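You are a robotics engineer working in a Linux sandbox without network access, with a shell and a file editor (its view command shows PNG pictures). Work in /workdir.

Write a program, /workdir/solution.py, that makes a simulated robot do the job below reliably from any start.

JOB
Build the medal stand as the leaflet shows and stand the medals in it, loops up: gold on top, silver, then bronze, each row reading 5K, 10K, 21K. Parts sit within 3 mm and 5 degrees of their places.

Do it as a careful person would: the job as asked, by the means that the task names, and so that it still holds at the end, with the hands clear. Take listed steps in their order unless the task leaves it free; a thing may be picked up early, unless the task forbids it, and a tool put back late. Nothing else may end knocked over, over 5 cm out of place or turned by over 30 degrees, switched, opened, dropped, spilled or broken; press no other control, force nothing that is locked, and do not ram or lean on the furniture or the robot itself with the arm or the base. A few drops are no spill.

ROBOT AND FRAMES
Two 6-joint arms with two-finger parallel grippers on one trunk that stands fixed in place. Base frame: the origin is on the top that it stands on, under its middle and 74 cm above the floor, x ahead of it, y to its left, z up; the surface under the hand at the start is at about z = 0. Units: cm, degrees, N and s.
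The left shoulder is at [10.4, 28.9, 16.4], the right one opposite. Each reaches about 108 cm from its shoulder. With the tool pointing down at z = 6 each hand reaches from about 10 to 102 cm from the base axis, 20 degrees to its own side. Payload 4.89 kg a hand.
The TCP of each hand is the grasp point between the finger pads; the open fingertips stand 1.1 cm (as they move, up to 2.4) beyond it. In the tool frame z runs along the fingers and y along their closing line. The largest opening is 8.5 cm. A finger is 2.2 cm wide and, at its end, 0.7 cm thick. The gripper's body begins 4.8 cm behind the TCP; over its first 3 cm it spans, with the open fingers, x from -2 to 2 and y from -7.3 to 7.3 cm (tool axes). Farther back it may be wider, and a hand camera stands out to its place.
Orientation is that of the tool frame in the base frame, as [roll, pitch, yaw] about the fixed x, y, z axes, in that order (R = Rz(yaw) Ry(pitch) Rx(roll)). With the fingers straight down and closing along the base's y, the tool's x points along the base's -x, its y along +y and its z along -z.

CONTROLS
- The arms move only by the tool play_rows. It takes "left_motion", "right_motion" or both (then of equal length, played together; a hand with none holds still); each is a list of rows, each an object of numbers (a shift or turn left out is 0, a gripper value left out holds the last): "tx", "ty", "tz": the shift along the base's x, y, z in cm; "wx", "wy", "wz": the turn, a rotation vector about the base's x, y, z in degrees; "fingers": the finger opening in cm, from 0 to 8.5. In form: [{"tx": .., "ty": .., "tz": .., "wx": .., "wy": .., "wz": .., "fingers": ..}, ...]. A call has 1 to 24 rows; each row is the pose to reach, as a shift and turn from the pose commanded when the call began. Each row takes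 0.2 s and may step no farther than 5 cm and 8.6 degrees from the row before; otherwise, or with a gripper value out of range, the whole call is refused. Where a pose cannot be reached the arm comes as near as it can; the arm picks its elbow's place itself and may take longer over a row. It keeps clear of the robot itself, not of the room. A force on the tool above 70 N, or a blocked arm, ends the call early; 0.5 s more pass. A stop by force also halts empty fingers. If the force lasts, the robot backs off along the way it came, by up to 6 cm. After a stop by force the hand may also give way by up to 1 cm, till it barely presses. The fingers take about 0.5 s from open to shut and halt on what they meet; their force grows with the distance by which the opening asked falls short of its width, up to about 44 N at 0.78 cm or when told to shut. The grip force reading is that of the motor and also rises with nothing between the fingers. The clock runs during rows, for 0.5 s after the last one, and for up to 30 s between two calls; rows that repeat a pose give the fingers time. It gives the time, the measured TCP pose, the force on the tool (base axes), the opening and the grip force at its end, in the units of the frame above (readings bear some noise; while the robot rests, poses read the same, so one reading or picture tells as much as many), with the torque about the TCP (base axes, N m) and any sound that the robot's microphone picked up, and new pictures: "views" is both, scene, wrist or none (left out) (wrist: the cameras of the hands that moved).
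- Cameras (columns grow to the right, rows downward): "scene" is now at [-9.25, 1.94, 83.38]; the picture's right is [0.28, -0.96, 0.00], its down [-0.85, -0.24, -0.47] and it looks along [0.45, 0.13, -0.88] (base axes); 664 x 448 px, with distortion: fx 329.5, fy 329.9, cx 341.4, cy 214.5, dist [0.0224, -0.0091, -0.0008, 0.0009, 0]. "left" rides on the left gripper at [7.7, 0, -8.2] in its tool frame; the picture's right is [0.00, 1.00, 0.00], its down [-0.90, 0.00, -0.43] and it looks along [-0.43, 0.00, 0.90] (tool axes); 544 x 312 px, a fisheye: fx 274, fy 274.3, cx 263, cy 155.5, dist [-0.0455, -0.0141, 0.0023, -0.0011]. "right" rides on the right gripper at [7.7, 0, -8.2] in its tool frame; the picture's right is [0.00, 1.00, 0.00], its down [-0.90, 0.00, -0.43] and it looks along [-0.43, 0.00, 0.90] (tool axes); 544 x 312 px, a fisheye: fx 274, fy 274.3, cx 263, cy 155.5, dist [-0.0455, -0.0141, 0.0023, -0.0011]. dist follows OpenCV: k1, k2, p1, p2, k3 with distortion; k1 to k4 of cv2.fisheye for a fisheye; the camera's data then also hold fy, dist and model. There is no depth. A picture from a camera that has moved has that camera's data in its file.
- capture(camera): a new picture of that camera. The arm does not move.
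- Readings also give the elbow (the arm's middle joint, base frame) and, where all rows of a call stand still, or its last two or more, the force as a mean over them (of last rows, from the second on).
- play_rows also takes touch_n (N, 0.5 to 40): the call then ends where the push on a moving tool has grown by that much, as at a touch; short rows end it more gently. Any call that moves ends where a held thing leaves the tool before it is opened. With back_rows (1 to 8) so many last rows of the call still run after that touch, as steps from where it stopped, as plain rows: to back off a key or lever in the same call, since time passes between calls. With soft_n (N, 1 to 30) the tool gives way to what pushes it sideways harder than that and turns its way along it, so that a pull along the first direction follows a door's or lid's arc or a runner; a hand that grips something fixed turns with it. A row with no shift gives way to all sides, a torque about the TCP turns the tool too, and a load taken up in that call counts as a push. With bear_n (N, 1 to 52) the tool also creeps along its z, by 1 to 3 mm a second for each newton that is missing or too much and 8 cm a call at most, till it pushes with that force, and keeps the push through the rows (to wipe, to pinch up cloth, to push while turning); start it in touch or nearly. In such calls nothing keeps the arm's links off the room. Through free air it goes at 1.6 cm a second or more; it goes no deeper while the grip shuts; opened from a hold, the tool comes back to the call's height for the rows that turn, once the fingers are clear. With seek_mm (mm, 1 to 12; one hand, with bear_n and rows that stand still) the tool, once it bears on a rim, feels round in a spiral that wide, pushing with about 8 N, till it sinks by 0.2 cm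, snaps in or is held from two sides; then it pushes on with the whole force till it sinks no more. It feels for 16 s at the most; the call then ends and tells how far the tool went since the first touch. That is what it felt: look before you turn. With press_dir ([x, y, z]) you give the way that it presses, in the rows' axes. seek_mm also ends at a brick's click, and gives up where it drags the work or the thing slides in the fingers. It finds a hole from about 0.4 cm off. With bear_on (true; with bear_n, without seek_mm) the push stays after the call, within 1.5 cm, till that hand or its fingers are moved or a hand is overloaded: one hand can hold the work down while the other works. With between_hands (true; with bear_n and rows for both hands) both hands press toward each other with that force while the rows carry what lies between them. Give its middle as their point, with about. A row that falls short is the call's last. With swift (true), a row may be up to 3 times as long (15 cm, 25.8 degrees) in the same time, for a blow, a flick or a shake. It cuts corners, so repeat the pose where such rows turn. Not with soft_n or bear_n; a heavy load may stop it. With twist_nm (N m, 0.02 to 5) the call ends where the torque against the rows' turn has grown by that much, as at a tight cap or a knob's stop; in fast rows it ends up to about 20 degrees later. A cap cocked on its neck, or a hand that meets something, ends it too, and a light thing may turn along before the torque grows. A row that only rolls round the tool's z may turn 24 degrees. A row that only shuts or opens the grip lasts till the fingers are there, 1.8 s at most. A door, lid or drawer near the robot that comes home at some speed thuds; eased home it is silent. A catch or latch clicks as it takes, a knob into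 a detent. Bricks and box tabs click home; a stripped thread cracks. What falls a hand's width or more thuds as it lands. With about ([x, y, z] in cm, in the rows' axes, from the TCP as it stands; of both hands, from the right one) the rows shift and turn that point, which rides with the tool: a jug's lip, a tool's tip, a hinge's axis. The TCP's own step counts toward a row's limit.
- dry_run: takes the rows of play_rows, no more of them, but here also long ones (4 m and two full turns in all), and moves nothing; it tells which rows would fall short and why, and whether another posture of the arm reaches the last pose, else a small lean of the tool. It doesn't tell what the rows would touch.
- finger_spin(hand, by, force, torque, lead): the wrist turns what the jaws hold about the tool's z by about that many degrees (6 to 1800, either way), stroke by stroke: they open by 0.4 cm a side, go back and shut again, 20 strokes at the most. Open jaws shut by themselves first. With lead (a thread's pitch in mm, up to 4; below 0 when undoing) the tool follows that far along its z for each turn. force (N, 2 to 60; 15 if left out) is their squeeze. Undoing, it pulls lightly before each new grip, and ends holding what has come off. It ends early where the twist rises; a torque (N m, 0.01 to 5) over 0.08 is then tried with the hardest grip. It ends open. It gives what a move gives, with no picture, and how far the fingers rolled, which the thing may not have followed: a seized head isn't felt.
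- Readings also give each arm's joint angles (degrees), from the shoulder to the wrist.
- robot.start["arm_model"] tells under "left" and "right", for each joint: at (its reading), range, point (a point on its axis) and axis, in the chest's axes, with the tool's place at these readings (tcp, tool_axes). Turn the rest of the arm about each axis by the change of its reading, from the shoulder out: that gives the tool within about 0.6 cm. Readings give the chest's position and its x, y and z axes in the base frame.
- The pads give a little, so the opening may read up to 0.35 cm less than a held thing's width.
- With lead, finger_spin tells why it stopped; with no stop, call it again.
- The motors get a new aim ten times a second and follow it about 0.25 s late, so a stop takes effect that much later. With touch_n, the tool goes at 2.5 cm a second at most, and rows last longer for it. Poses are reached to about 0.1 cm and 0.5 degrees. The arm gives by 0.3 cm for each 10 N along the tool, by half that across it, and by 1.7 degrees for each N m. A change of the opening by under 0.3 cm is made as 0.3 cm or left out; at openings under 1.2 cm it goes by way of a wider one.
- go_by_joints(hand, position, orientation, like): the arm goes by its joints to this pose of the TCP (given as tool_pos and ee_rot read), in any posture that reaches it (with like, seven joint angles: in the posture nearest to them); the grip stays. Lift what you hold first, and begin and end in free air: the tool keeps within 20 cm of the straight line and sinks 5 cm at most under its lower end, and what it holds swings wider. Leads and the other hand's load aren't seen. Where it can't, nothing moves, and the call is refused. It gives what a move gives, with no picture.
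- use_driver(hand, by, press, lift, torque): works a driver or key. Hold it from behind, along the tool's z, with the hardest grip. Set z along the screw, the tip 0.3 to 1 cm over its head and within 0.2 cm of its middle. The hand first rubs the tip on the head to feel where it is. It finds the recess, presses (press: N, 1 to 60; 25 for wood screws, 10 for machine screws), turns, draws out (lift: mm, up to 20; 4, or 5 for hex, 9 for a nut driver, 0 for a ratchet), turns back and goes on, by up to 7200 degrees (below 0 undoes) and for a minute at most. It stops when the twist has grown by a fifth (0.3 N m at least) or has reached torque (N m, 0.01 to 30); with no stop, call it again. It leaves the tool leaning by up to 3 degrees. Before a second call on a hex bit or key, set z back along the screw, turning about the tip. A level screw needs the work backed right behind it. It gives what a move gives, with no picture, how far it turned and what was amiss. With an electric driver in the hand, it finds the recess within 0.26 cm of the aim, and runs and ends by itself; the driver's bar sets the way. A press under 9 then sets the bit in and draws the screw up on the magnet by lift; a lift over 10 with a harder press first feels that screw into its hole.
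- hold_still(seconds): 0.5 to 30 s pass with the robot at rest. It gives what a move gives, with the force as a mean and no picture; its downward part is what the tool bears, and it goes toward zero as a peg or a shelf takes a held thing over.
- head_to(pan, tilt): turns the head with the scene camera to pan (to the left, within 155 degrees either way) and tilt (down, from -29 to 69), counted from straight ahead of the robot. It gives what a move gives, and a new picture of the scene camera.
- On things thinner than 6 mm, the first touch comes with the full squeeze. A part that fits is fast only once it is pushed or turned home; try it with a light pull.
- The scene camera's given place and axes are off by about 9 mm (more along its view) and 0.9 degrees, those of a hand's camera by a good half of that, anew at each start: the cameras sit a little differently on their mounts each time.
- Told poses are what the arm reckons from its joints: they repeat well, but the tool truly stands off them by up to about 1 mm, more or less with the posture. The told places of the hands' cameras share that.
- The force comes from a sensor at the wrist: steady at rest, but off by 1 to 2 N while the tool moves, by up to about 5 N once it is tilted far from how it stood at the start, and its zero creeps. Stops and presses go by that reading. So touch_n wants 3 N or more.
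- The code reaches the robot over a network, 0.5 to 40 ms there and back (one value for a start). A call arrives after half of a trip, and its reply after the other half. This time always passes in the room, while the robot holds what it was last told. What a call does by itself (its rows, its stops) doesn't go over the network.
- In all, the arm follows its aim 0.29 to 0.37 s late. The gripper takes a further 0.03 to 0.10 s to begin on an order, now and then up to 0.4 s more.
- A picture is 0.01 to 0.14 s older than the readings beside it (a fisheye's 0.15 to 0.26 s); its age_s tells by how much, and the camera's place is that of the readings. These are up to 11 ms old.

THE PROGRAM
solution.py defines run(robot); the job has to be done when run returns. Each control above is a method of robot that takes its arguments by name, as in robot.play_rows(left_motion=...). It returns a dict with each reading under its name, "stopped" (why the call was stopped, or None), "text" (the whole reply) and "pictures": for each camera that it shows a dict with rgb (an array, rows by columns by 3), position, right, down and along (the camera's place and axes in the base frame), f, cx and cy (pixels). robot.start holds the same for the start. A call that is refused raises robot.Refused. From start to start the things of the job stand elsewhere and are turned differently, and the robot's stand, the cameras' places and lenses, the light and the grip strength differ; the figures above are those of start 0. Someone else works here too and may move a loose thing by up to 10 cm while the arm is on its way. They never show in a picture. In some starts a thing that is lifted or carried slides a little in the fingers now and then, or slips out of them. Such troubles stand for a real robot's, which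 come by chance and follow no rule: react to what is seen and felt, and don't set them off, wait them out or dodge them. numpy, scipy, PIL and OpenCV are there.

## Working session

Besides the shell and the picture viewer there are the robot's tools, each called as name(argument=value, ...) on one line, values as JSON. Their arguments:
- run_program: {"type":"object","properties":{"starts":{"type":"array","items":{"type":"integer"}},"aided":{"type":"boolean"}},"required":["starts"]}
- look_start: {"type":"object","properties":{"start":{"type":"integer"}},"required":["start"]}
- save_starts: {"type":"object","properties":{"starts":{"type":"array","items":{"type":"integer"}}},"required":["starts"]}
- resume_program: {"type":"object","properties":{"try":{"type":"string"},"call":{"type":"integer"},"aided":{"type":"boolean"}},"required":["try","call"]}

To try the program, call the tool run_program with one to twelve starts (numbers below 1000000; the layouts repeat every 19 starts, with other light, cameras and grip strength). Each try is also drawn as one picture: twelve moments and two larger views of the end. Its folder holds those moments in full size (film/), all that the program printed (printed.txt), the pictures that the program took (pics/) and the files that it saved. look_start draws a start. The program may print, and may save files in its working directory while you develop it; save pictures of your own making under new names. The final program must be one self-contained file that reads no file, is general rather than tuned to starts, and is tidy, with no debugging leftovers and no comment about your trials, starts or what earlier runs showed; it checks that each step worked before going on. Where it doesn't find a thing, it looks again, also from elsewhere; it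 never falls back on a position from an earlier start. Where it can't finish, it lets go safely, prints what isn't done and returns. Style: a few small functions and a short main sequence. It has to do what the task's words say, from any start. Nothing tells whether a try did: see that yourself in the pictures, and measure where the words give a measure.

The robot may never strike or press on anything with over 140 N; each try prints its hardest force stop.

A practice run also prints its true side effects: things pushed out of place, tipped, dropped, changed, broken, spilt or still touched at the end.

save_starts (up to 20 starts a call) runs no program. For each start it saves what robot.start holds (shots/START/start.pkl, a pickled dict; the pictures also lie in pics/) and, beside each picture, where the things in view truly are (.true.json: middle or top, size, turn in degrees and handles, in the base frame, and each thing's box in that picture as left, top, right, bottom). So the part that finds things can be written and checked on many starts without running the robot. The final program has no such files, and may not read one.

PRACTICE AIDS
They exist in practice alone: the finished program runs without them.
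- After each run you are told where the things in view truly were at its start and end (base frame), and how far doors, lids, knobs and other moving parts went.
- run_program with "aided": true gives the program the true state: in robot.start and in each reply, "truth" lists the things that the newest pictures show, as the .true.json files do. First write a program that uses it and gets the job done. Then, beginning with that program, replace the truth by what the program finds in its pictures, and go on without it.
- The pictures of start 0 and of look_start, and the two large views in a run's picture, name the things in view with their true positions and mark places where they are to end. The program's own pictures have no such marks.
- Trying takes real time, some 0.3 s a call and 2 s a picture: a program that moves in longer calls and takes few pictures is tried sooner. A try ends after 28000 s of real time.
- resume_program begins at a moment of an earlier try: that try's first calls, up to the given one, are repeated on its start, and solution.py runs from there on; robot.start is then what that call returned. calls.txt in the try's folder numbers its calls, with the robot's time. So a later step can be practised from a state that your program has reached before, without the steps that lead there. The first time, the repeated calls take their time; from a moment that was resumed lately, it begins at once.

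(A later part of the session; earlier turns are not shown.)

run_program(starts=[0,2,4,6,7,8,9,10], aided=true)

```text
start 0: the program ran to its end; ended at 315 s after 154 calls; force stops 0; side effects: md rail0 is still touched; picture: runs/009_start0/film.png
truly, at the start (base frame, cm): medal stand base middle [25.0, 13.2, 1.0], turned 6.0 degrees; stepped side middle [26.4, 34.8, 6.1], turned -86.0 degrees; stepped side middle [26.7, 29.8, 6.1], turned -86.0 degrees; slotted rail middle [32.0, 43.5, 1.4], turned -2.0 degrees; slotted rail middle [31.5, 48.3, 1.4], turned 0.0 degrees; slotted rail middle [32.2, 58.3, 1.4], turned -6.0 degrees; title plate middle [12.2, -11.5, 2.3], turned -99.0 degrees; round bronze medal middle [22.1, -13.1, 3.5], turned -99.0 degrees; six sided bronze medal middle [26.0, -20.2, 3.4], turned -99.0 degrees; square bronze medal middle [18.1, -6.0, 3.3], turned -99.0 degrees; round silver medal middle [28.0, -7.5, 3.5], turned -99.0 degrees; six sided silver medal middle [16.1, -18.6, 3.4], turned -99.0 degrees; square silver medal middle [23.1, -6.8, 3.3], turned -99.0 degrees; round gold medal middle [17.1, -12.3, 3.5], turned -99.0 degrees; six sided gold medal middle [21.1, -19.4, 3.4], turned -99.0 degrees; square gold medal middle [27.0, -13.9, 3.3], turned -99.0 degrees
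truly, at the end (base frame, cm): medal stand base middle [24.8, 13.5, 1.0], turned 4.0 degrees; stepped side middle [13.7, 14.2, 6.1], turned 4.0 degrees; stepped side middle [35.6, 15.8, 6.1], turned 4.0 degrees; slotted rail middle [32.0, 43.7, 4.4], turned -2.0 degrees; slotted rail middle [31.5, 48.3, 1.4], turned 0.0 degrees; slotted rail middle [25.0, 10.0, 5.1], turned -176.0 degrees; title plate middle [25.4, 5.0, 2.7], turned 4.0 degrees; round bronze medal middle [22.1, -13.1, 3.5], turned -99.0 degrees; six sided bronze medal middle [26.0, -20.2, 3.4], turned -99.0 degrees; square bronze medal middle [18.1, -6.0, 3.3], turned -99.0 degrees; round silver medal middle [28.0, -7.5, 3.5], turned -99.0 degrees; six sided silver medal middle [16.1, -18.6, 3.4], turned -99.0 degrees; square silver medal middle [23.1, -6.8, 3.3], turned -99.0 degrees; round gold medal middle [17.1, -12.3, 3.5], turned -99.0 degrees; six sided gold medal middle [21.1, -19.4, 3.4], turned -99.0 degrees; square gold medal middle [27.0, -13.9, 3.3], turned -99.0 degrees
base 0.99
base 0.97
side rack 0.87
medal rack 0.8
rail 0.87
rail 0.92
rail 0.89
rack 2 0.73
[-1.01 -0.03 -0.05] [0.44 0.74 0.19]
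[-1.58  0.24  1.36] [0.73 0.54 0.68]
[-1.62  0.5   0.55] [0.33 0.43 0.69]
[-1.61  0.25  1.31] [0.62 0.68 0.43]
[-1.93  0.56  0.7 ] [0.84 0.56 0.5 ]
[-0.97 -0.04 -0.07] [0.33 0.29 0.75]
[-1.52  0.46  0.47] [0.39 0.43 0.32]
[-1.39  0.25  1.11] [0.44 0.26 0.64]
[-0.89 -0.02 -0.02] [0.4  0.58 0.55]
side 32 left [ 0. -0.  0.] 0
 look side [0.71 0.44] [0.02 0.   0.05] [-0.06  2.5   0.99]
 take None 1.2
 look base [0.8] [0.   0.03 0.02] [2.488e+01 1.326e+01 2.000e-02]
 put [ 0.   -0.02  1.02] 1.2
 seek [-0.24 -0.06  0.02] stopped in row 3 (left hand): it sank and bears again, or is held from two sides; the commanded pose is now the measured one
 look side [0.86 0.55] [ 0.06 -0.03  0.  ] [-10.99   1.47   1.01]
side 37 left [ 0. -0.  0.] 0
 look side [0.65 0.69] [0.   0.   0.03] [-0.03 -2.5   0.99]
 take None 1.2
 look base [0.74] [-0.01  0.02  0.03] [24.93 13.25  0.05]
 put [ 0.03 -0.04  1.03] 1.2
 seek [-0.25 -0.02  0.04] stopped in row 3 (left hand): it sank and bears again, or is held from two sides; the commanded pose is now the measured one
 look side [0.8  0.67] [-0.   -0.1   0.04] [11.   1.5  1. ]
title plate 44 left [  0.  -0. 180.] 0
 look title plate [0.59 0.5 ] [-0.03 -0.   -0.03] [-7.51  0.03  0.6 ]
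 take None 0.39
 look base [0.67] [0.01 0.04 0.02] [24.94 13.19  0.12]
 put [ 0.09 -0.08  0.89] 0.39
 seek [-0.04 -0.13 -0.06] stopped in row 3 (left hand): it sank and bears again, or is held from two sides; the commanded pose is now the measured one
 look title plate [0.9 0.5] [-0.04 -0.14 -0.  ] [ 0.02 -8.51  1.  ]
rail 56 left [ 0. -0.  0.] 0
 look rail [0.64] [-0.04  0.02  0.03] [3.213e+01 5.830e+01 2.000e-02]
 take None 2.6
 look base [0.71] [-0.01  0.04 -0.04] [24.89 13.09  0.08]
 put [0.03 0.01 0.5 ] 2.6
 seek [ 0.28  0.42 -0.06] head pan, tilt: [16.1, 62.1]
 look rail [0.91 0.83] [-0.18  0.43  0.05] [-0.01 -3.48  3.75]
rail 68 right [ 0. -0.  0.] 0
 look rail [0.6] [-0.01  0.05  0.02] [31.91 43.63  0.08]
 take None 2.6
Traceback (most recent call last):
  File "solution.py", line 827, in run
    install(cell, part, seat)
    ~~~~~~~^^^^^^^^^^^^^^^^^^
  File "solution.py", line 780, in install
    raise Trouble('no way there')
<run_path>.Trouble: no way there

start 2: the program ran to its end; ended at 617 s after 326 calls; force stops 0; side effects: none; picture: runs/009_start2/film.png
truly, at the start (base frame, cm): medal stand base middle [25.8, 10.5, 1.0], turned -85.0 degrees; stepped side middle [31.0, 35.8, 6.1], turned -91.0 degrees; stepped side middle [30.9, 30.8, 6.1], turned -91.0 degrees; slotted rail middle [33.7, 41.4, 1.4], turned 0.0 degrees; slotted rail middle [44.0, 47.8, 1.4], turned 8.0 degrees; slotted rail middle [28.5, 60.3, 1.4], turned -168.0 degrees; title plate middle [28.0, -19.5, 2.3], turned -93.0 degrees; round bronze medal middle [38.0, -20.0, 3.5], turned -93.0 degrees; six sided bronze medal middle [42.7, -26.6, 3.4], turned -93.0 degrees; square bronze medal middle [33.3, -13.3, 3.3], turned -93.0 degrees; round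 silver medal middle [43.3, -13.8, 3.5], turned -93.0 degrees; six sided silver medal middle [32.7, -26.1, 3.4], turned -93.0 degrees; square silver medal middle [38.3, -13.6, 3.3], turned -93.0 degrees; round gold medal middle [33.0, -19.7, 3.5], turned -93.0 degrees; six sided gold medal middle [37.7, -26.4, 3.4], turned -93.0 degrees; square gold medal middle [43.0, -20.2, 3.3], turned -93.0 degrees
truly, at the end (base frame, cm): medal stand base middle [25.7, 10.4, 1.0], turned -85.0 degrees; stepped side middle [26.3, 21.5, 6.1], turned -85.0 degrees; stepped side middle [28.1, -0.4, 6.1], turned -85.0 degrees; slotted rail middle [32.2, 11.0, 11.1], turned -85.0 degrees; slotted rail middle [22.3, 10.1, 5.1], turned -85.0 degrees; slotted rail middle [27.2, 10.6, 8.1], turned 95.0 degrees; title plate middle [17.3, 9.7, 2.7], turned -85.0 degrees; round bronze medal middle [21.7, 16.5, 7.9], turned -85.0 degrees; six sided bronze medal middle [22.3, 10.2, 7.8], turned -85.0 degrees; square bronze medal middle [22.8, 3.7, 7.7], turned -85.0 degrees; round silver medal middle [27.3, 10.5, 10.9], turned -86.0 degrees; six sided silver medal middle [26.7, 17.0, 10.8], turned -86.0 degrees; square silver medal middle [27.7, 4.1, 10.7], turned -86.0 degrees; round gold medal middle [31.7, 17.4, 13.9], turned -85.0 degrees; six sided gold medal middle [32.2, 11.2, 13.8], turned -85.0 degrees; square gold medal middle [32.8, 4.7, 13.7], turned -85.0 degrees
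 0.41
 look gold 5K medal [0.95 0.69] [-0.01  0.02  0.  ] [-6.4 -0.   1.3]
gold 10K medal 52 right [ 0. -0.  0.] 0
 look gold 10K medal [0.8  0.84] [ 0.02 -0.05 -0.01] [ 2.5  -6.42  0.6 ]
 take None 0.41
 look rail [0.78 0.67] [ 0.03  0.02 -0.01] [-0.16  6.5   9.78]
 put [-0.   -0.01 -0.1 ] 0.41
 look gold 10K medal [0.85 0.79] [-0.   -0.02 -0.01] [-0.05 -0.01  1.29]
gold 21K medal 56 right [ 0. -0.  0.] 0
 look gold 21K medal [0.71 0.7 ] [-0.    0.05  0.04] [7.5  0.05 0.59]
 take None 0.41
 look rail [0.89 0.8 ] [ 0.02  0.04 -0.01] [-0.17  6.5   9.8 ]
 put [ 0.    0.02 -0.1 ] 0.41
 look gold 21K medal [0.89 0.6 ] [-0.01 -0.04 -0.01] [6.42 0.01 1.3 ]
silver 5K medal 52 right [  0.  -0. 180.] 0
 look silver 5K medal [0.7  0.75] [-0.06 -0.12 -0.02] [-2.5  -6.43  0.6 ]
 take None 0.41
 look rail [0.66 0.6 ] [-0.07 -0.07  0.01] [-0.02  1.52  6.73]
 put [ 0.02 -0.02 -0.05] 0.41
 look silver 5K medal [0.7  0.75] [-0.   -0.05  0.01] [-6.36 -0.04  1.3 ]
silver 10K medal 56 right [ 0. -0.  0.] 0
 look silver 10K medal [0.8  0.57] [0.02 0.16 0.02] [7.5  6.41 0.6 ]
 take None 0.41
 look rail [0.68 0.5 ] [0.07 0.11 0.02] [-0.03  1.51  6.76]
 put [-0.03 -0.01 -0.12] 0.41
 look silver 10K medal [0.77 0.57] [-0.03 -0.01  0.01] [-0.01  0.01  1.3 ]
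silver 21K medal 56 right [ 0. -0.  0.] 0
 look silver 21K medal [0.57 0.8 ] [ 0.03 -0.03 -0.  ] [2.5  6.45 0.59]
 take None 0.41
 look rail [0.72 0.53] [ 0.03  0.02 -0.02] [0.01 1.51 6.78]
 put [-0.03 -0.04 -0.09] 0.41
 look silver 21K medal [0.76 0.7 ] [-0.01  0.    0.01] [ 6.34 -0.02  1.29]
bronze 5K medal 52 right [  0.  -0. 180.] 0
 look bronze 5K medal [0.89 0.81] [-0.02 -0.13  0.  ] [ 2.49 -0.    0.6 ]
 take None 0.41
 look rail [0.5 0.6] [-0.04 -0.14 -0.04] [-0.04 -3.47  3.74]
 put [-0.02 -0.05 -0.04] 0.41
 look bronze 5K medal [0.57 0.71] [-0.03  0.01 -0.01] [-6.39 -0.04  1.3 ]
bronze 10K medal 50 right [ 0. -0.  0.] 0
 look bronze 10K medal [0.87 0.79] [ 0.03  0.1  -0.03] [ 7.5  -6.41  0.6 ]
 take None 0.41
 look rail [0.57 0.33] [0.07 0.1  0.02] [-0.06 -3.47  3.76]
 put [-0.04  0.   -0.08] 0.41
 look bronze 10K medal [0.64 0.79] [-0.01  0.   -0.  ] [-0.07  0.01  1.29]
bronze 21K medal 44 right [ 0. -0.  0.] 0
 look bronze 21K medal [0.63 0.7 ] [-0.02  0.02  0.04] [-2.5   6.44  0.59]
 take None 0.41
 look rail [0.65 0.8 ] [0.03 0.04 0.01] [-0.04 -3.47  3.77]
 put [ 0.03  0.02 -0.08] 0.41
 look bronze 21K medal [0.64 0.7 ] [-0.03 -0.03 -0.03] [6.39 0.02 1.3 ]

start 4: the program ran to its end; ended at 679 s after 342 calls; force stops 0; side effects: none; picture: runs/009_start4/film.png
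truly, at the start (base frame, cm): medal stand base middle [32.4, 2.4, 1.0], turned 174.0 degrees; stepped side middle [28.7, 25.4, 6.1], turned -84.0 degrees; stepped side middle [29.2, 20.4, 6.1], turned -84.0 degrees; slotted rail middle [32.0, 33.2, 1.4], turned -4.0 degrees; slotted rail middle [36.7, 38.5, 1.4], turned -1.0 degrees; slotted rail middle [27.7, 53.3, 1.4], turned -9.0 degrees; title plate middle [24.3, -25.2, 2.3], turned -109.0 degrees; round bronze medal middle [33.8, -28.4, 3.5], turned -109.0 degrees; six sided bronze medal middle [36.5, -36.0, 3.4], turned -109.0 degrees; square bronze medal middle [31.1, -20.7, 3.3], turned -109.0 degrees; round silver medal middle [40.6, -23.9, 3.5], turned -109.0 degrees; six sided silver medal middle [27.0, -32.8, 3.4], turned -109.0 degrees; square silver medal middle [35.8, -22.3, 3.3], turned -109.0 degrees; round gold medal middle [29.0, -26.8, 3.5], turned -109.0 degrees; six sided gold medal middle [31.7, -34.4, 3.4], turned -109.0 degrees; square gold medal middle [38.5, -30.0, 3.3], turned -109.0 degrees
truly, at the end (base frame, cm): medal stand base middle [32.6, 2.7, 1.0], turned 175.0 degrees; stepped side middle [43.4, 0.1, 6.1], turned 175.0 degrees; stepped side middle [21.5, 2.2, 6.1], turned 175.0 degrees; slotted rail middle [32.0, -3.8, 11.1], turned -6.0 degrees; slotted rail middle [32.9, 6.1, 5.1], turned -5.0 degrees; slotted rail middle [32.4, 1.2, 8.1], turned -6.0 degrees; title plate middle [33.4, 11.1, 2.7], turned 174.0 degrees; round bronze medal middle [39.3, 5.5, 7.9], turned 175.0 degrees; six sided bronze medal middle [33.0, 6.1, 7.8], turned 174.0 degrees; square bronze medal middle [26.5, 6.7, 7.7], turned 174.0 degrees; round silver medal middle [38.9, 0.5, 10.9],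 turned 174.0 degrees; six sided silver medal middle [32.5, 1.2, 10.8], turned 174.0 degrees; square silver medal middle [26.1, 1.8, 10.7], turned 174.0 degrees; round gold medal middle [38.5, -4.5, 13.9], turned 174.0 degrees; six sided gold medal middle [32.1, -3.8, 13.8], turned 174.0 degrees; square gold medal middle [25.7, -3.2, 13.7], turned 174.0 degrees
47  9.73]
 put [-0.01 -0.02  0.06] 0.4
 look gold 5K medal [0.91 0.75] [-0.03  0.05  0.02] [-6.39 -0.01  1.3 ]
gold 10K medal 40 right [ 0. -0.  0.] 0
 look gold 10K medal [0.88 0.79] [ 0.01  0.03 -0.03] [ 2.51 -6.41  0.6 ]
 take None 0.4
 look rail [0.88 0.67] [ 0.01 -0.02 -0.02] [-0.19  6.46  9.74]
 put [-0.01 -0.03  0.  ] 0.4
 look gold 10K medal [0.91 0.75] [ 0.02 -0.01 -0.02] [ 0.02 -0.01  1.3 ]
gold 21K medal 52 right [ 0. -0.  0.] 0
 look gold 21K medal [0.82 0.75] [-0.01 -0.02 -0.01] [7.5  0.01 0.6 ]
 take None 0.4
 look rail [0.89 0.72] [-0.06  0.01 -0.01] [-0.24  6.47  9.75]
 put [0.03 0.03 0.03] 0.4
 look gold 21K medal [0.88 0.73] [0.04 0.03 0.01] [6.37 0.02 1.3 ]
silver 5K medal 56 right [ 0. -0.  0.] 0
 look silver 5K medal [0.67 0.56] [0.   0.02 0.01] [7.5 6.4 0.6]
 take None 0.4
 look rail [0.82 0.62] [ 0.   -0.06  0.05] [-0.17  1.5   6.73]
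 put [ 0.02  0.02 -0.04] 0.4
 look silver 5K medal [0.89 0.44] [0.   0.04 0.01] [-6.38 -0.    1.3 ]
silver 10K medal 36 left [ 0. -0.  0.] 0
 look silver 10K medal [0.8  0.81] [ 0.01 -0.    0.03] [-2.52 -6.41  0.6 ]
 take None 0.4
 look rail [0.69 0.57] [-0.04  0.07 -0.02] [-0.13  1.49  6.75]
 put [ 0.03 -0.03 -0.  ] 0.4
 look silver 10K medal [0.76 0.67] [-0.01 -0.04  0.01] [ 0.   -0.09  1.3 ]
silver 21K medal 52 left [ 0. -0.  0.] 0
 look silver 21K medal [0.52 0.62] [0.01 0.02 0.02] [2.49 6.4  0.6 ]
 take None 0.4
 look rail [0.81 0.82] [0.01 0.03 0.02] [-0.11  1.46  6.77]
 put [-0.02  0.09 -0.06] 0.4
 look silver 21K medal [0.86 0.5 ] [ 0.02 -0.06 -0.01] [ 6.38 -0.    1.3 ]
bronze 5K medal 44 left [ 0. -0.  0.] 0
 look bronze 5K medal [0.84 0.7 ] [ 0.   -0.03 -0.02] [ 2.48 -0.    0.6 ]
 take None 0.4
 look rail [0.73 0.33] [0.01 0.06 0.06] [-0.02 -3.49  3.73]
 put [ 0.03 -0.   -0.09] 0.4
 look bronze 5K medal [0.82 0.62] [ 0.   -0.01 -0.  ] [-6.36 -0.05  1.3 ]
bronze 10K medal 48 left [ 0. -0.  0.] 0
 look bronze 10K medal [0.89 0.79] [ 0.01  0.03 -0.04] [ 7.49 -6.42  0.6 ]
 take None 0.4
 look rail [0.68 0.5 ] [-0.02  0.    0.01] [-0.04 -3.48  3.74]
 put [-0.02  0.04 -0.11] 0.4
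 look bronze 10K medal [0.67 0.71] [ 0.03 -0.04 -0.  ] [-0.06 -0.02  1.29]
bronze 21K medal 48 left [ 0. -0.  0.] 0
 look bronze 21K medal [0.73 0.62] [-0.04  0.04  0.04] [-2.5  6.4  0.6]
 take None 0.4
 look rail [0.6 0.8] [-0.04  0.01  0.01] [-0.05 -3.48  3.74]
 put [ 0.02  0.03 -0.09] 0.4
 look bronze 21K medal [0.68 0.57] [ 0.   -0.01 -0.  ] [ 6.37 -0.02  1.3 ]

start 6: the program ran to its end; ended at 649 s after 334 calls; force stops 0; side effects: none; picture: runs/009_start6/film.png
truly, at the start (base frame, cm): medal stand base middle [22.4, -3.2, 1.0], turned 10.0 degrees; stepped side middle [28.4, 20.0, 6.1], turned -90.0 degrees; stepped side middle [28.4, 15.0, 6.1], turned -90.0 degrees; slotted rail middle [29.9, 27.2, 1.4], turned 4.0 degrees; slotted rail middle [32.1, 32.9, 1.4], turned -3.0 degrees; slotted rail middle [33.5, 44.2, 1.4], turned -30.0 degrees; title plate middle [26.9, -29.0, 2.3], turned -88.0 degrees; round bronze medal middle [36.9, -28.7, 3.5], turned -88.0 degrees; six sided bronze medal middle [42.1, -34.9, 3.4], turned -88.0 degrees; square bronze medal middle [31.7, -22.4, 3.3], turned -88.0 degrees; round silver medal middle [41.7, -22.1, 3.5], turned -88.0 degrees; six sided silver medal middle [32.1, -35.2, 3.4], turned -88.0 degrees; square silver medal middle [36.7, -22.3, 3.3], turned -88.0 degrees; round gold medal middle [31.9, -28.8, 3.5], turned -88.0 degrees; six sided gold medal middle [37.1, -35.1, 3.4], turned -88.0 degrees; square gold medal middle [41.9, -28.5, 3.3], turned -88.0 degrees
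truly, at the end (base frame, cm): medal stand base middle [22.3, -3.0, 1.0], turned 9.0 degrees; stepped side middle [11.1, -3.2, 6.1], turned 9.0 degrees; stepped side middle [32.9, 0.1, 6.1], turned 9.0 degrees; slotted rail middle [22.7, -6.5, 5.1], turned 9.0 degrees; slotted rail middle [22.0, -1.6, 8.1], turned -171.0 degrees; slotted rail middle [21.3, 3.4, 11.1], turned -172.0 degrees; title plate middle [23.6, -11.4, 2.7], turned 9.0 degrees; round bronze medal middle [16.5, -7.5, 7.9], turned 9.0 degrees; six sided bronze medal middle [22.7, -6.5, 7.8], turned 9.0 degrees; square bronze medal middle [29.1, -5.6, 7.7], turned 8.0 degrees; round silver medal middle [15.6, -2.6, 10.9], turned 8.0 degrees; six sided silver medal middle [22.0, -1.5, 10.8], turned 9.0 degrees; square silver medal middle [28.4, -0.7, 10.7], turned 8.0 degrees; round gold medal middle [14.9, 2.4, 13.9], turned 8.0 degrees; six sided gold medal middle [21.2, 3.4, 13.8], turned 8.0 degrees; square gold medal middle [27.6, 4.3, 13.7], turned 8.0 degrees
] [ 0.02 -0.   -0.01] [-6.43 -0.01  1.3 ]
gold 10K medal 48 left [ 0. -0.  0.] 0
 look gold 10K medal [0.83 0.83] [ 0.01  0.01 -0.02] [ 2.49 -6.42  0.61]
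 take None 0.4
 look rail [0.88 0.5 ] [-0.04  0.02  0.02] [-0.04  6.51  9.71]
 put [-0.01 -0.04 -0.08] 0.4
 look gold 10K medal [0.9  0.64] [-0.01 -0.02 -0.02] [-0.06  0.    1.29]
gold 21K medal 48 left [ 0. -0.  0.] 0
 look gold 21K medal [0.83 0.6 ] [-0.02 -0.   -0.02] [ 7.5  -0.02  0.6 ]
 take None 0.4
 look rail [0.88 0.75] [ 0.05  0.02 -0.03] [-0.04  6.51  9.71]
 put [ 0.03  0.03 -0.12] 0.4
 look gold 21K medal [0.9  0.62] [-0.06 -0.01  0.03] [6.42 0.01 1.3 ]
silver 5K medal 48 left [  0.  -0. 180.] 0
 look silver 5K medal [0.8  0.79] [ 0.01 -0.03  0.06] [7.53 6.42 0.6 ]
 take None 0.4
 look rail [0.73 0.6 ] [ 0.07 -0.03 -0.01] [0.03 1.52 6.7 ]
 put [ 0.02  0.02 -0.03] 0.4
 look silver 5K medal [0.82 0.69] [-0.01 -0.    0.  ] [-6.36 -0.    1.3 ]
silver 10K medal 48 left [ 0. -0.  0.] 0
 look silver 10K medal [0.84 0.83] [-0.02  0.05 -0.01] [-2.52 -6.41  0.6 ]
 take None 0.4
 look rail [0.77 0.4 ] [ 0.02 -0.01  0.  ] [0.03 1.53 6.71]
 put [ 0.01 -0.07  1.75] 0.4
 seek [-0.11  0.03  1.56] head pan, tilt: [10.6, 65.8]
 look silver 10K medal [0.82 0.86] [-0.03  0.02 -0.  ] [-0.05 -0.01  1.29]
silver 21K medal 52 left [ 0. -0.  0.] 0
 look silver 21K medal [0.59 0.67] [ 0.01  0.   -0.01] [2.5  6.41 0.6 ]
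 take None 0.4
 look rail [0.85 0.69] [-0.02 -0.02  0.03] [0.02 1.51 6.71]
 put [ 0.03 -0.03 -0.1 ] 0.4
 look silver 21K medal [0.86 0.7 ] [-0.02  0.02 -0.04] [ 6.4  -0.03  1.3 ]
bronze 5K medal 46 left [  0.  -0. 180.] 0
 look bronze 5K medal [0.91 0.79] [ 0.01 -0.04  0.02] [2.53 0.   0.6 ]
 take None 0.4
 look rail [0.71 0.6 ] [0.08 0.01 0.01] [-0.03 -3.5   3.72]
 put [ 0.04 -0.03 -0.02] 0.4
 look bronze 5K medal [0.71 0.43] [-0.02 -0.01 -0.  ] [-6.36 -0.    1.3 ]
bronze 10K medal 44 left [ 0. -0.  0.] 0
 look bronze 10K medal [0.81 0.67] [-0.01 -0.   -0.02] [ 7.49 -6.41  0.61]
 take None 0.4
 look rail [0.69 0.25] [-0.03  0.01  0.02] [-0.04 -3.51  3.73]
 put [ 0.06  0.01 -0.06] 0.4
 look bronze 10K medal [0.7  0.71] [-0.02  0.01 -0.01] [-0.04 -0.01  1.29]
bronze 21K medal 52 left [ 0. -0.  0.] 0
 look bronze 21K medal [0.65 0.7 ] [-0.    0.05  0.02] [-2.5   6.41  0.6 ]
 take None 0.4
 look rail [0.79 0.76] [ 0.   -0.01 -0.  ] [-0.03 -3.51  3.73]
 put [ 0.    0.03 -0.  ] 0.4
 look bronze 21K medal [0.79 0.33] [0.01 0.01 0.  ] [6.41 0.01 1.3 ]

start 7: the program ran to its end; ended at 770 s after 358 calls; force stops 0; side effects: none; picture: runs/009_start7/film.png
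truly, at the start (base frame, cm): medal stand base middle [25.3, 8.7, 1.0], turned -172.0 degrees; stepped side middle [36.2, 33.2, 6.1], turned -67.0 degrees; stepped side middle [38.1, 28.6, 6.1], turned -67.0 degrees; slotted rail middle [33.0, 65.7, 1.4], turned 2.0 degrees; slotted rail middle [40.4, 46.1, 1.4], turned -14.0 degrees; slotted rail middle [41.6, 55.4, 1.4], turned 2.0 degrees; title plate middle [14.1, -17.8, 2.3], turned -94.0 degrees; round bronze medal middle [24.1, -18.4, 3.5], turned -94.0 degrees; six sided bronze medal middle [28.7, -25.1, 3.4], turned -94.0 degrees; square bronze medal middle [19.5, -11.7, 3.3], turned -94.0 degrees; round silver medal middle [29.5, -12.3, 3.5], turned -94.0 degrees; six sided silver medal middle [18.7, -24.5, 3.4], turned -94.0 degrees; square silver medal middle [24.5, -12.0, 3.3], turned -94.0 degrees; round gold medal middle [19.1, -18.1, 3.5], turned -94.0 degrees; six sided gold medal middle [23.7, -24.8, 3.4], turned -94.0 degrees; square gold medal middle [29.1, -18.7, 3.3], turned -94.0 degrees
truly, at the end (base frame, cm): medal stand base middle [25.1, 8.9, 1.0], turned -171.0 degrees; stepped side middle [36.2, 9.0, 6.1], turned -171.0 degrees; stepped side middle [14.4, 5.7, 6.1], turned -171.0 degrees; slotted rail middle [25.3, 7.4, 8.1], turned -171.0 degrees; slotted rail middle [26.0, 2.4, 11.1], turned 9.0 degrees; slotted rail middle [24.5, 12.3, 5.1], turned -171.0 degrees; title plate middle [23.7, 17.3, 2.7], turned -172.0 degrees; round bronze medal middle [30.7, 13.2, 7.9], turned -171.0 degrees; six sided bronze medal middle [24.7, 12.3, 7.8], turned -171.0 degrees; square bronze medal middle [18.1, 11.3, 7.7], turned -172.0 degrees; round silver medal middle [31.6, 8.4, 10.9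], turned -171.0 degrees; six sided silver medal middle [25.2, 7.4, 10.8], turned -171.0 degrees; square silver medal middle [19.1, 6.5, 10.7], turned -171.0 degrees; round gold medal middle [32.3, 3.4, 13.9], turned -171.0 degrees; six sided gold medal middle [26.1, 2.4, 13.8], turned -171.0 degrees; square gold medal middle [19.7, 1.5, 13.7], turned -171.0 degrees
.02] [ 2.5  -6.41  0.6 ]
 take None 0.4
 look rail [0.79 0.4 ] [ 0.04 -0.02  0.03] [0.03 6.47 9.8 ]
 put [-0.06 -0.03  0.19] 0.4
 look gold 10K medal [0.75 0.67] [ 0.01 -0.01  0.  ] [0.02 0.14 1.3 ]
gold 21K medal 46 left [ 0. -0.  0.] 0
 look gold 21K medal [0.85 0.7 ] [0.01 0.01 0.03] [7.5  0.01 0.6 ]
 take None 0.4
 look rail [0.75 0.53] [ 0.01 -0.05  0.01] [0.05 6.47 9.83]
 put [-0.01  0.01 -0.07] 0.4
 look gold 21K medal [0.71 0.5 ] [0.02 0.02 0.  ] [6.4 0.1 1.3]
silver 5K medal 48 left [ 0. -0.  0.] 0
 look silver 5K medal [0.73 0.79] [ 0.01  0.06 -0.02] [7.5  6.39 0.6 ]
 take None 0.4
 look rail [0.61 0.38] [-0.02 -0.02  0.04] [0.03 1.48 6.77]
 put [ 0.   -0.04  0.07] 0.4
 look silver 5K medal [0.6  0.38] [-0.03 -0.02 -0.  ] [-6.4   0.06  1.3 ]
silver 10K medal 36 left [ 0. -0.  0.] 0
 look silver 10K medal [0.87 0.84] [-0.   -0.08 -0.02] [-2.49 -6.4   0.6 ]
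 take None 0.4
 look rail [0.56 0.  ] [ 0.04 -0.01  0.04] [0.04 1.47 6.78]
 put [0.04 0.06 0.62] 0.4
 seek [0.04 0.1  0.47] head pan, tilt: [16.1, 62.5]
 look silver 10K medal [0.47 0.39] [ 0.01 -0.14  0.01] [-0.03 -0.02  1.3 ]
silver 21K medal 36 left [ 0. -0.  0.] 0
 look silver 21K medal [0.63 0.7 ] [0.02 0.05 0.02] [2.5  6.38 0.6 ]
 take None 0.4
 look rail [0.48 0.41] [ 0.05 -0.05 -0.  ] [0.05 1.48 6.8 ]
 put [-0.01  0.05  0.37] 0.4
 seek [-0.12  0.07  0.2 ] head pan, tilt: [16.1, 62.5]
 look silver 21K medal [0.52 0.5 ] [0.07 0.13 0.02] [6.4  0.05 1.3 ]
bronze 5K medal 48 left [ 0. -0.  0.] 0
 look bronze 5K medal [0.9  0.86] [ 0.   -0.04 -0.04] [ 2.51 -0.02  0.6 ]
 take None 0.4
 look rail [0.57 0.62] [-0.11 -0.05  0.02] [ 0.   -3.51  3.76]
 put [-0.05  0.01 -0.23] 0.4
 look bronze 5K medal [0.65 0.38] [-0.01  0.01 -0.02] [-6.41  0.15  1.3 ]
bronze 10K medal 44 left [ 0. -0.  0.] 0
 look bronze 10K medal [0.9  0.79] [0.01 0.03 0.02] [ 7.5  -6.43  0.6 ]
 take None 0.4
 look rail [0.43 0.6 ] [-0.08 -0.02 -0.02] [-0.01 -3.49  3.77]
 put [-0.06 -0.01  0.35] 0.4
 seek [-0.26  0.09  0.1 ] head pan, tilt: [16.1, 62.5]
 look bronze 10K medal [0.66 0.39] [ 0.09  0.03 -0.12] [-0.02  0.03  1.3 ]
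bronze 21K medal 39 left [  0.  -0. 180.] 0
 look bronze 21K medal [0.88 0.7 ] [-0.2  -0.1   0.01] [-2.52  6.4   0.6 ]
 take None 0.4
 look rail [0.63 0.69] [-0.17  0.19 -0.08] [ 0.   -3.41  3.79]
 put [-0.    0.05  0.67] 0.4
 seek [0.06 0.15 0.51] head pan, tilt: [16.1, 62.5]
 look bronze 21K medal [0.71 0.6 ] [ 0.02  0.03 -0.05] [6.39 0.02 1.3 ]

start 8: the program ran to its end; ended at 413 s after 227 calls; force stops 0; side effects: none; picture: runs/009_start8/film.png
truly, at the start (base frame, cm): medal stand base middle [32.2, 3.1, 1.0], turned -174.0 degrees; stepped side middle [35.0, 26.4, 6.1], turned -95.0 degrees; stepped side middle [34.5, 21.4, 6.1], turned -95.0 degrees; slotted rail middle [39.9, 32.7, 1.4], turned -1.0 degrees; slotted rail middle [34.5, 43.0, 1.4], turned 6.0 degrees; slotted rail middle [39.7, 55.5, 1.4], turned -177.0 degrees; title plate middle [24.2, -28.9, 2.3], turned -117.0 degrees; round bronze medal middle [33.2, -33.4, 3.5], turned -117.0 degrees; six sided bronze medal middle [34.7, -41.3, 3.4], turned -117.0 degrees; square bronze medal middle [31.6, -25.4, 3.3], turned -117.0 degrees; round silver medal middle [40.5, -29.9, 3.5], turned -117.0 degrees; six sided silver medal middle [25.8, -36.8, 3.4], turned -117.0 degrees; square silver medal middle [36.0, -27.7, 3.3], turned -117.0 degrees; round gold medal middle [28.7, -31.1, 3.5], turned -117.0 degrees; six sided gold medal middle [30.3, -39.1, 3.4], turned -117.0 degrees; square gold medal middle [37.6, -35.6, 3.3], turned -117.0 degrees
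truly, at the end (base frame, cm): medal stand base middle [31.9, 3.1, 1.0], turned -174.0 degrees; stepped side middle [43.0, 2.7, 6.1], turned -174.0 degrees; stepped side middle [21.1, 0.6, 6.1], turned -174.0 degrees; slotted rail middle [32.6, -3.4, 11.1], turned -174.0 degrees; slotted rail middle [32.1, 1.6, 8.1], turned -174.0 degrees; slotted rail middle [31.6, 6.6, 5.1], turned 6.0 degrees; title plate middle [31.1, 11.6, 2.7], turned -174.0 degrees; round bronze medal middle [33.2, -33.4, 3.5], turned -117.0 degrees; six sided bronze medal middle [34.7, -41.3, 3.4], turned -117.0 degrees; square bronze medal middle [31.6, -25.4, 3.3], turned -117.0 degrees; round silver medal middle [41.0, -7.9, 1.4], turned -162.0 degrees; six sided silver medal middle [25.8, -36.8, 3.4], turned -117.0 degrees; square silver medal middle [36.0, -27.7, 3.3], turned -117.0 degrees; round gold medal middle [39.0, -2.7, 13.9], turned -174.0 degrees; six sided gold medal middle [32.6, -3.4, 13.8], turned -174.0 degrees; square gold medal middle [26.2, -4.0, 13.7], turned -174.0 degrees
[-0.03  0.    0.03] [31.91  3.16  0.08]
 put [-0.05  0.01 -0.06] 2.6
 look rail [0.91 0.75] [-0.   -0.01  0.02] [-0.03 -3.51  3.73]
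rail 80 left [ 0. -0.  0.] 0
 look rail [0.5] [-0.11 -0.02  0.01] [34.52 42.98 -0.  ]
 take None 2.6
 look base [0.85] [ 0.01  0.01 -0.02] [31.92  3.16  0.08]
 put [-0.03  0.06 -0.1 ] 2.6
 look rail [0.78 0.75] [-0.03 -0.03 -0.  ] [-0.03  1.5   6.73]
rail 106 left [ 0. -0.  0.] 0
 look rail [0.6] [-0.12  0.    0.01] [39.89 32.74  0.04]
 take None 2.6
 look base [0.87] [-0.01  0.02 -0.02] [31.88  3.16  0.05]
 put [-0.02  0.04  0.01] 2.6
 look rail [0.89 0.75] [ 0.02 -0.01 -0.  ] [-0.03  6.49  9.74]
gold 5K medal 40 left [ 0. -0.  0.] 0
 look gold 5K medal [0.76 0.7 ] [-0.04  0.    0.03] [-2.48 -0.    0.6 ]
 take None 0.39
 look rail [0.86 0.38] [0.01 0.01 0.01] [-0.05  6.5   9.76]
 put [-0.03  0.01 -0.05] 0.39
 look gold 5K medal [0.89 0.7 ] [-0.04 -0.02 -0.03] [-6.41  0.    1.3 ]
gold 10K medal 36 left [ 0. -0.  0.] 0
 look gold 10K medal [0.88 0.86] [ 0.02 -0.03  0.01] [ 2.51 -6.41  0.6 ]
 take None 0.39
 look rail [0.92 0.6 ] [-0.    0.03 -0.02] [-0.05  6.5   9.78]
 put [-0.06  0.    0.  ] 0.39
 look gold 10K medal [0.9  0.71] [ 0.01  0.02 -0.01] [-0.01  0.02  1.3 ]
gold 21K medal 48 left [ 0. -0.  0.] 0
 look gold 21K medal [0.8  0.57] [-0.04 -0.01  0.  ] [7.51 0.04 0.6 ]
 take None 0.39
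 look rail [0.92 0.69] [-0.01 -0.01  0.01] [-0.08  6.49  9.8 ]
 put [ 0.   -0.01 -0.03] 0.39
 look gold 21K medal [0.83 0.73] [-0.01 -0.01 -0.01] [ 6.34 -0.01  1.29]
silver 5K medal 52 left [  0.  -0. 180.] 0
 look silver 5K medal [0.84 0.75] [0.05 0.04 0.04] [7.49 6.41 0.6 ]
 take None 0.39
Traceback (most recent call last):
  File "solution.py", line 832, in run
    install(cell, medals[f'{metal} {race} medal'], Seat(rail, flat(s * x, 0, 1.3, 90 - 90 * s), 1.5, True))
    ~~~~~~~^^^^^^^^^^^^^^^^^^^^^^^^^^^^^^^^^^^^^^^^^^^^^^^^^^^^^^^^^^^^^^^^^^^^^^^^^^^^^^^^^^^^^^^^^^^^^^^^
  File "solution.py", line 779, in install
    if not cell.go(arm, raised(seat.T @ flat(0, 0, 0, turn) @ inv(part.place), seat.depth + 2.5)):
           ~~~~~~~^^^^^^^^^^^^^^^^^^^^^^^^^^^^^^^^^^^^^^^^^^^^^^^^^^^^^^^^^^^^^^^^^^^^^^^^^^^^^^^
  File "solution.py", line 540, in go
    raise Trouble(f'the {arm.name} arm was stopped on its way: {stopped}')
<run_path>.Trouble: the left arm was stopped on its way: stopped in row 19 (left hand): the held thing left the tool; the commanded pose is now the measured one

start 9: the program ran to its end; ended at 208 s after 112 calls; force stops 0; side effects: none; picture: runs/009_start9/film.png
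truly, at the start (base frame, cm): medal stand base middle [22.9, -6.2, 1.0], turned -6.0 degrees; stepped side middle [22.5, 21.4, 6.1], turned -52.0 degrees; stepped side middle [25.6, 17.4, 6.1], turned -52.0 degrees; slotted rail middle [39.9, 32.4, 1.4], turned 3.0 degrees; slotted rail middle [35.3, 38.8, 1.4], turned -2.0 degrees; slotted rail middle [32.3, 48.5, 1.4], turned -167.0 degrees; title plate middle [19.9, -30.0, 2.3], turned -94.0 degrees; round bronze medal middle [29.9, -30.7, 3.5], turned -94.0 degrees; six sided bronze medal middle [34.4, -37.4, 3.4], turned -94.0 degrees; square bronze medal middle [25.3, -23.9, 3.3], turned -94.0 degrees; round silver medal middle [35.3, -24.6, 3.5], turned -94.0 degrees; six sided silver medal middle [24.5, -36.7, 3.4], turned -94.0 degrees; square silver medal middle [30.3, -24.3, 3.3], turned -94.0 degrees; round gold medal middle [24.9, -30.3, 3.5], turned -94.0 degrees; six sided gold medal middle [29.5, -37.0, 3.4], turned -94.0 degrees; square gold medal middle [34.9, -31.0, 3.3], turned -94.0 degrees
truly, at the end (base frame, cm): medal stand base middle [22.9, -6.2, 1.0], turned -6.0 degrees; stepped side middle [12.1, -3.7, 6.1], turned -6.0 degrees; stepped side middle [34.0, -5.8, 6.1], turned -6.0 degrees; slotted rail middle [39.9, 32.4, 1.4], turned 3.0 degrees; slotted rail middle [35.3, 38.8, 1.4], turned -2.0 degrees; slotted rail middle [32.3, 48.5, 1.4], turned -167.0 degrees; title plate middle [19.9, -30.1, 2.9], turned -94.0 degrees; round bronze medal middle [29.9, -30.7, 3.5], turned -94.0 degrees; six sided bronze medal middle [34.4, -37.4, 3.4], turned -94.0 degrees; square bronze medal middle [25.3, -23.9, 3.3], turned -94.0 degrees; round silver medal middle [35.3, -24.6, 3.5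], turned -94.0 degrees; six sided silver medal middle [24.5, -36.7, 3.4], turned -94.0 degrees; square silver medal middle [30.3, -24.3, 3.3], turned -94.0 degrees; round gold medal middle [24.9, -30.3, 3.5], turned -94.0 degrees; six sided gold medal middle [29.5, -37.0, 3.4], turned -94.0 degrees; square gold medal middle [34.9, -31.0, 3.3], turned -94.0 degrees
base 0.99
base 0.99
side rack 0.86
medal rack 0.81
rail 0.91
rail 0.93
rail 0.9
rack 2 0.77
[-1.08 -0.04 -0.07] [0.46 0.7  0.48]
[-1.64  0.23  1.33] [0.77 0.46 0.55]
[-1.73  0.49  0.55] [0.44 0.43 0.79]
[-1.76  0.25  1.37] [0.54 0.79 0.5 ]
[-2.06  0.56  0.7 ] [0.78 0.58 0.58]
[-0.97 -0.05 -0.09] [0.54 0.5  0.79]
[-1.76  0.54  0.62] [0.39 0.57 0.41]
[-1.49  0.25  1.28] [0.4  0.3  0.73]
[-0.84 -0.03 -0.06] [0.61 0.58 0.57]
side 54 left [ 0. -0.  0.] 0
 look side [0.75 0.59] [-0.01  0.02  0.02] [0.   2.49 0.99]
 take None 1.2
 look base [0.96] [-0.    0.08  0.  ] [ 2.283e+01 -6.090e+00 -1.000e-02]
 put [ 0.02 -0.04  1.02] 1.2
 seek [-0.36 -0.04  0.15] stopped in row 3 (left hand): it sank and bears again, or is held from two sides; the commanded pose is now the measured one
 look side [0.88 0.58] [-0.03 -0.04  0.  ] [-11.     1.47   1.01]
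side 56 left [ 0. -0.  0.] 0
 look side [0.65 0.76] [-0.01  0.02  0.02] [ 0.   -2.49  0.98]
 take None 1.2
 look base [0.95] [0.   0.   0.04] [22.81 -6.12  0.04]
 put [-0.02 -0.    0.99] 1.2
 seek [-0.36 -0.1   0.42] stopped in row 3 (left hand): it sank and bears again, or is held from two sides; the commanded pose is now the measured one
 look side [0.8  0.76] [ 0.02 -0.06  0.03] [11.01  1.51  1.  ]
title plate 30 left [ 0. -0.  0.] 0
 look title plate [0.78 0.5 ] [0.05 0.01 0.03] [-7.6   0.01  0.6 ]
 take None 0.4
Traceback (most recent call last):
  File "solution.py", line 827, in run
    install(cell, part, seat)
    ~~~~~~~^^^^^^^^^^^^^^^^^^
  File "solution.py", line 779, in install
    if not cell.go(arm, raised(seat.T @ flat(0, 0, 0, turn) @ inv(part.place), seat.depth + 2.5)):
           ~~~~~~~^^^^^^^^^^^^^^^^^^^^^^^^^^^^^^^^^^^^^^^^^^^^^^^^^^^^^^^^^^^^^^^^^^^^^^^^^^^^^^^
  File "solution.py", line 540, in go
    raise Trouble(f'the {arm.name} arm was stopped on its way: {stopped}')
<run_path>.Trouble: the left arm was stopped on its way: stopped in row 5 (left hand): the held thing left the tool; the commanded pose is now the measured one

start 10: the program ran to its end; ended at 657 s after 343 calls; force stops 0; side effects: none; picture: runs/009_start10/film.png
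truly, at the start (base frame, cm): medal stand base middle [28.9, 10.3, 1.0], turned 17.0 degrees; stepped side middle [37.9, 36.8, 6.1], turned -92.0 degrees; stepped side middle [37.7, 31.8, 6.1], turned -92.0 degrees; slotted rail middle [39.7, 42.9, 1.4], turned 1.0 degrees; slotted rail middle [36.4, 49.0, 1.4], turned 3.0 degrees; slotted rail middle [28.6, 57.7, 1.4], turned 0.0 degrees; title plate middle [21.8, -22.1, 2.3], turned -68.0 degrees; round bronze medal middle [31.0, -18.3, 3.5], turned -68.0 degrees; six sided bronze medal middle [38.1, -22.4, 3.4], turned -68.0 degrees; square bronze medal middle [24.0, -14.3, 3.3], turned -68.0 degrees; round silver medal middle [33.3, -10.5, 3.5], turned -68.0 degrees; six sided silver medal middle [28.8, -26.1, 3.4], turned -68.0 degrees; square silver medal middle [28.6, -12.4, 3.3], turned -68.0 degrees; round gold medal middle [26.4, -20.2, 3.5], turned -68.0 degrees; six sided gold medal middle [33.4, -24.3, 3.4], turned -68.0 degrees; square gold medal middle [35.7, -16.4, 3.3], turned -68.0 degrees
truly, at the end (base frame, cm): medal stand base middle [28.9, 10.7, 1.0], turned 18.0 degrees; stepped side middle [18.0, 8.8, 6.1], turned 18.0 degrees; stepped side middle [38.9, 15.5, 6.1], turned 18.0 degrees; slotted rail middle [28.4, 12.1, 8.1], turned 18.0 degrees; slotted rail middle [29.9, 7.4, 5.1], turned 18.0 degrees; slotted rail middle [26.8, 16.9, 11.1], turned 18.0 degrees; title plate middle [31.4, 2.6, 2.7], turned 18.0 degrees; round bronze medal middle [23.9, 5.3, 7.9], turned 18.0 degrees; six sided bronze medal middle [30.1, 7.3, 7.8], turned 18.0 degrees; square bronze medal middle [36.1, 9.4, 7.7], turned 17.0 degrees; round silver medal middle [22.3, 10.1, 10.9], turned 18.0 degrees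; six sided silver medal middle [28.3, 12.1, 10.8], turned 18.0 degrees; square silver medal middle [34.5, 14.1, 10.7], turned 18.0 degrees; round gold medal middle [20.7, 14.9, 13.9], turned 18.0 degrees; six sided gold medal middle [26.7, 16.8, 13.8], turned 18.0 degrees; square gold medal middle [32.8, 18.8, 13.7], turned 18.0 degrees
1] [-6.39 -0.    1.3 ]
gold 10K medal 52 left [ 0. -0.  0.] 0
 look gold 10K medal [0.79 0.76] [ 0.03 -0.   -0.02] [ 2.5  -6.41  0.6 ]
 take None 0.41
 look rail [0.86 0.5 ] [-0.01  0.01 -0.  ] [-0.15  6.51  9.78]
 put [-0.02 -0.   -0.  ] 0.41
 look gold 10K medal [0.86 0.86] [-0.01  0.   -0.01] [-0.02 -0.02  1.3 ]
gold 21K medal 56 left [ 0. -0.  0.] 0
 look gold 21K medal [0.76 0.75] [-0.01  0.   -0.01] [7.49 0.04 0.6 ]
 take None 0.41
 look rail [0.83 0.8 ] [ 0.03  0.02 -0.02] [-0.18  6.52  9.8 ]
 put [-0.   -0.   -0.07] 0.41
 look gold 21K medal [0.85 0.67] [-0.   -0.   -0.01] [ 6.4 -0.   1.3]
silver 5K medal 52 left [ 0. -0.  0.] 0
 look silver 5K medal [0.75 0.83] [-0.02  0.05  0.03] [7.5  6.38 0.6 ]
 take None 0.41
 look rail [0.82 0.33] [-0.03 -0.03  0.04] [-0.05  1.49  6.75]
 put [-0.01 -0.02 -0.02] 0.41
 look silver 5K medal [0.88 0.83] [ 0.01 -0.03  0.02] [-6.4  -0.03  1.3 ]
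silver 10K medal 40 left [ 0. -0.  0.] 0
 look silver 10K medal [0.87 0.82] [ 0.   -0.05 -0.03] [-2.5  -6.41  0.6 ]
 take None 0.41
 look rail [0.81 0.67] [-0.01  0.05 -0.04] [-0.06  1.5   6.76]
 put [-0.02 -0.02 -0.02] 0.41
 look silver 10K medal [0.86 0.86] [ 0.01 -0.02 -0.  ] [-0.03 -0.01  1.3 ]
silver 21K medal 50 left [  0.  -0. 180.] 0
 look silver 21K medal [0.86 0.5 ] [-0.03 -0.05  0.04] [2.5 6.4 0.6]
 take None 0.41
 look rail [0.75 0.62] [ 0.05 -0.01 -0.01] [0.08 1.52 6.78]
 put [ 0.   -0.   -0.02] 0.41
 look silver 21K medal [0.75 0.6 ] [0.02 0.01 0.  ] [ 6.43 -0.01  1.3 ]
bronze 5K medal 54 left [ 0. -0.  0.] 0
 look bronze 5K medal [0.88 0.7 ] [ 0.03  0.06 -0.02] [2.49 0.02 0.6 ]
 take None 0.41
 look rail [0.74 0.33] [-0.08  0.   -0.  ] [-0.01 -3.48  3.75]
 put [ 0.02  0.03 -0.02] 0.41
 look bronze 5K medal [0.82 0.8 ] [-0.   -0.02  0.02] [-6.39  0.01  1.3 ]
bronze 10K medal 52 left [  0.  -0. 180.] 0
 look bronze 10K medal [0.75 0.71] [ 0.   -0.05  0.02] [ 7.49 -6.38  0.6 ]
 take None 0.41
 look rail [0.55 0.6 ] [ 0.02  0.01 -0.02] [ 0.01 -3.47  3.76]
 put [ 0.05 -0.05  1.26] 0.41
 seek [ 0.16  0.1  -0.05] head pan, tilt: [28.4, 55.0]
 look bronze 10K medal [0.63 0.62] [ 0.09 -0.   -0.03] [ 0.03 -0.05  1.3 ]
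bronze 21K medal 48 left [ 0. -0.  0.] 0
 look bronze 21K medal [0.68 0.62] [-0.04  0.04 -0.01] [-2.5   6.43  0.6 ]
 take None 0.41
 look rail [0.55 0.33] [-0.06  0.09  0.03] [ 0.04 -3.46  3.78]
 put [ 0.03 -0.04 -0.06] 0.41
 look bronze 21K medal [0.67 0.8 ] [-0.01 -0.04 -0.  ] [6.42 0.   1.3 ]
```

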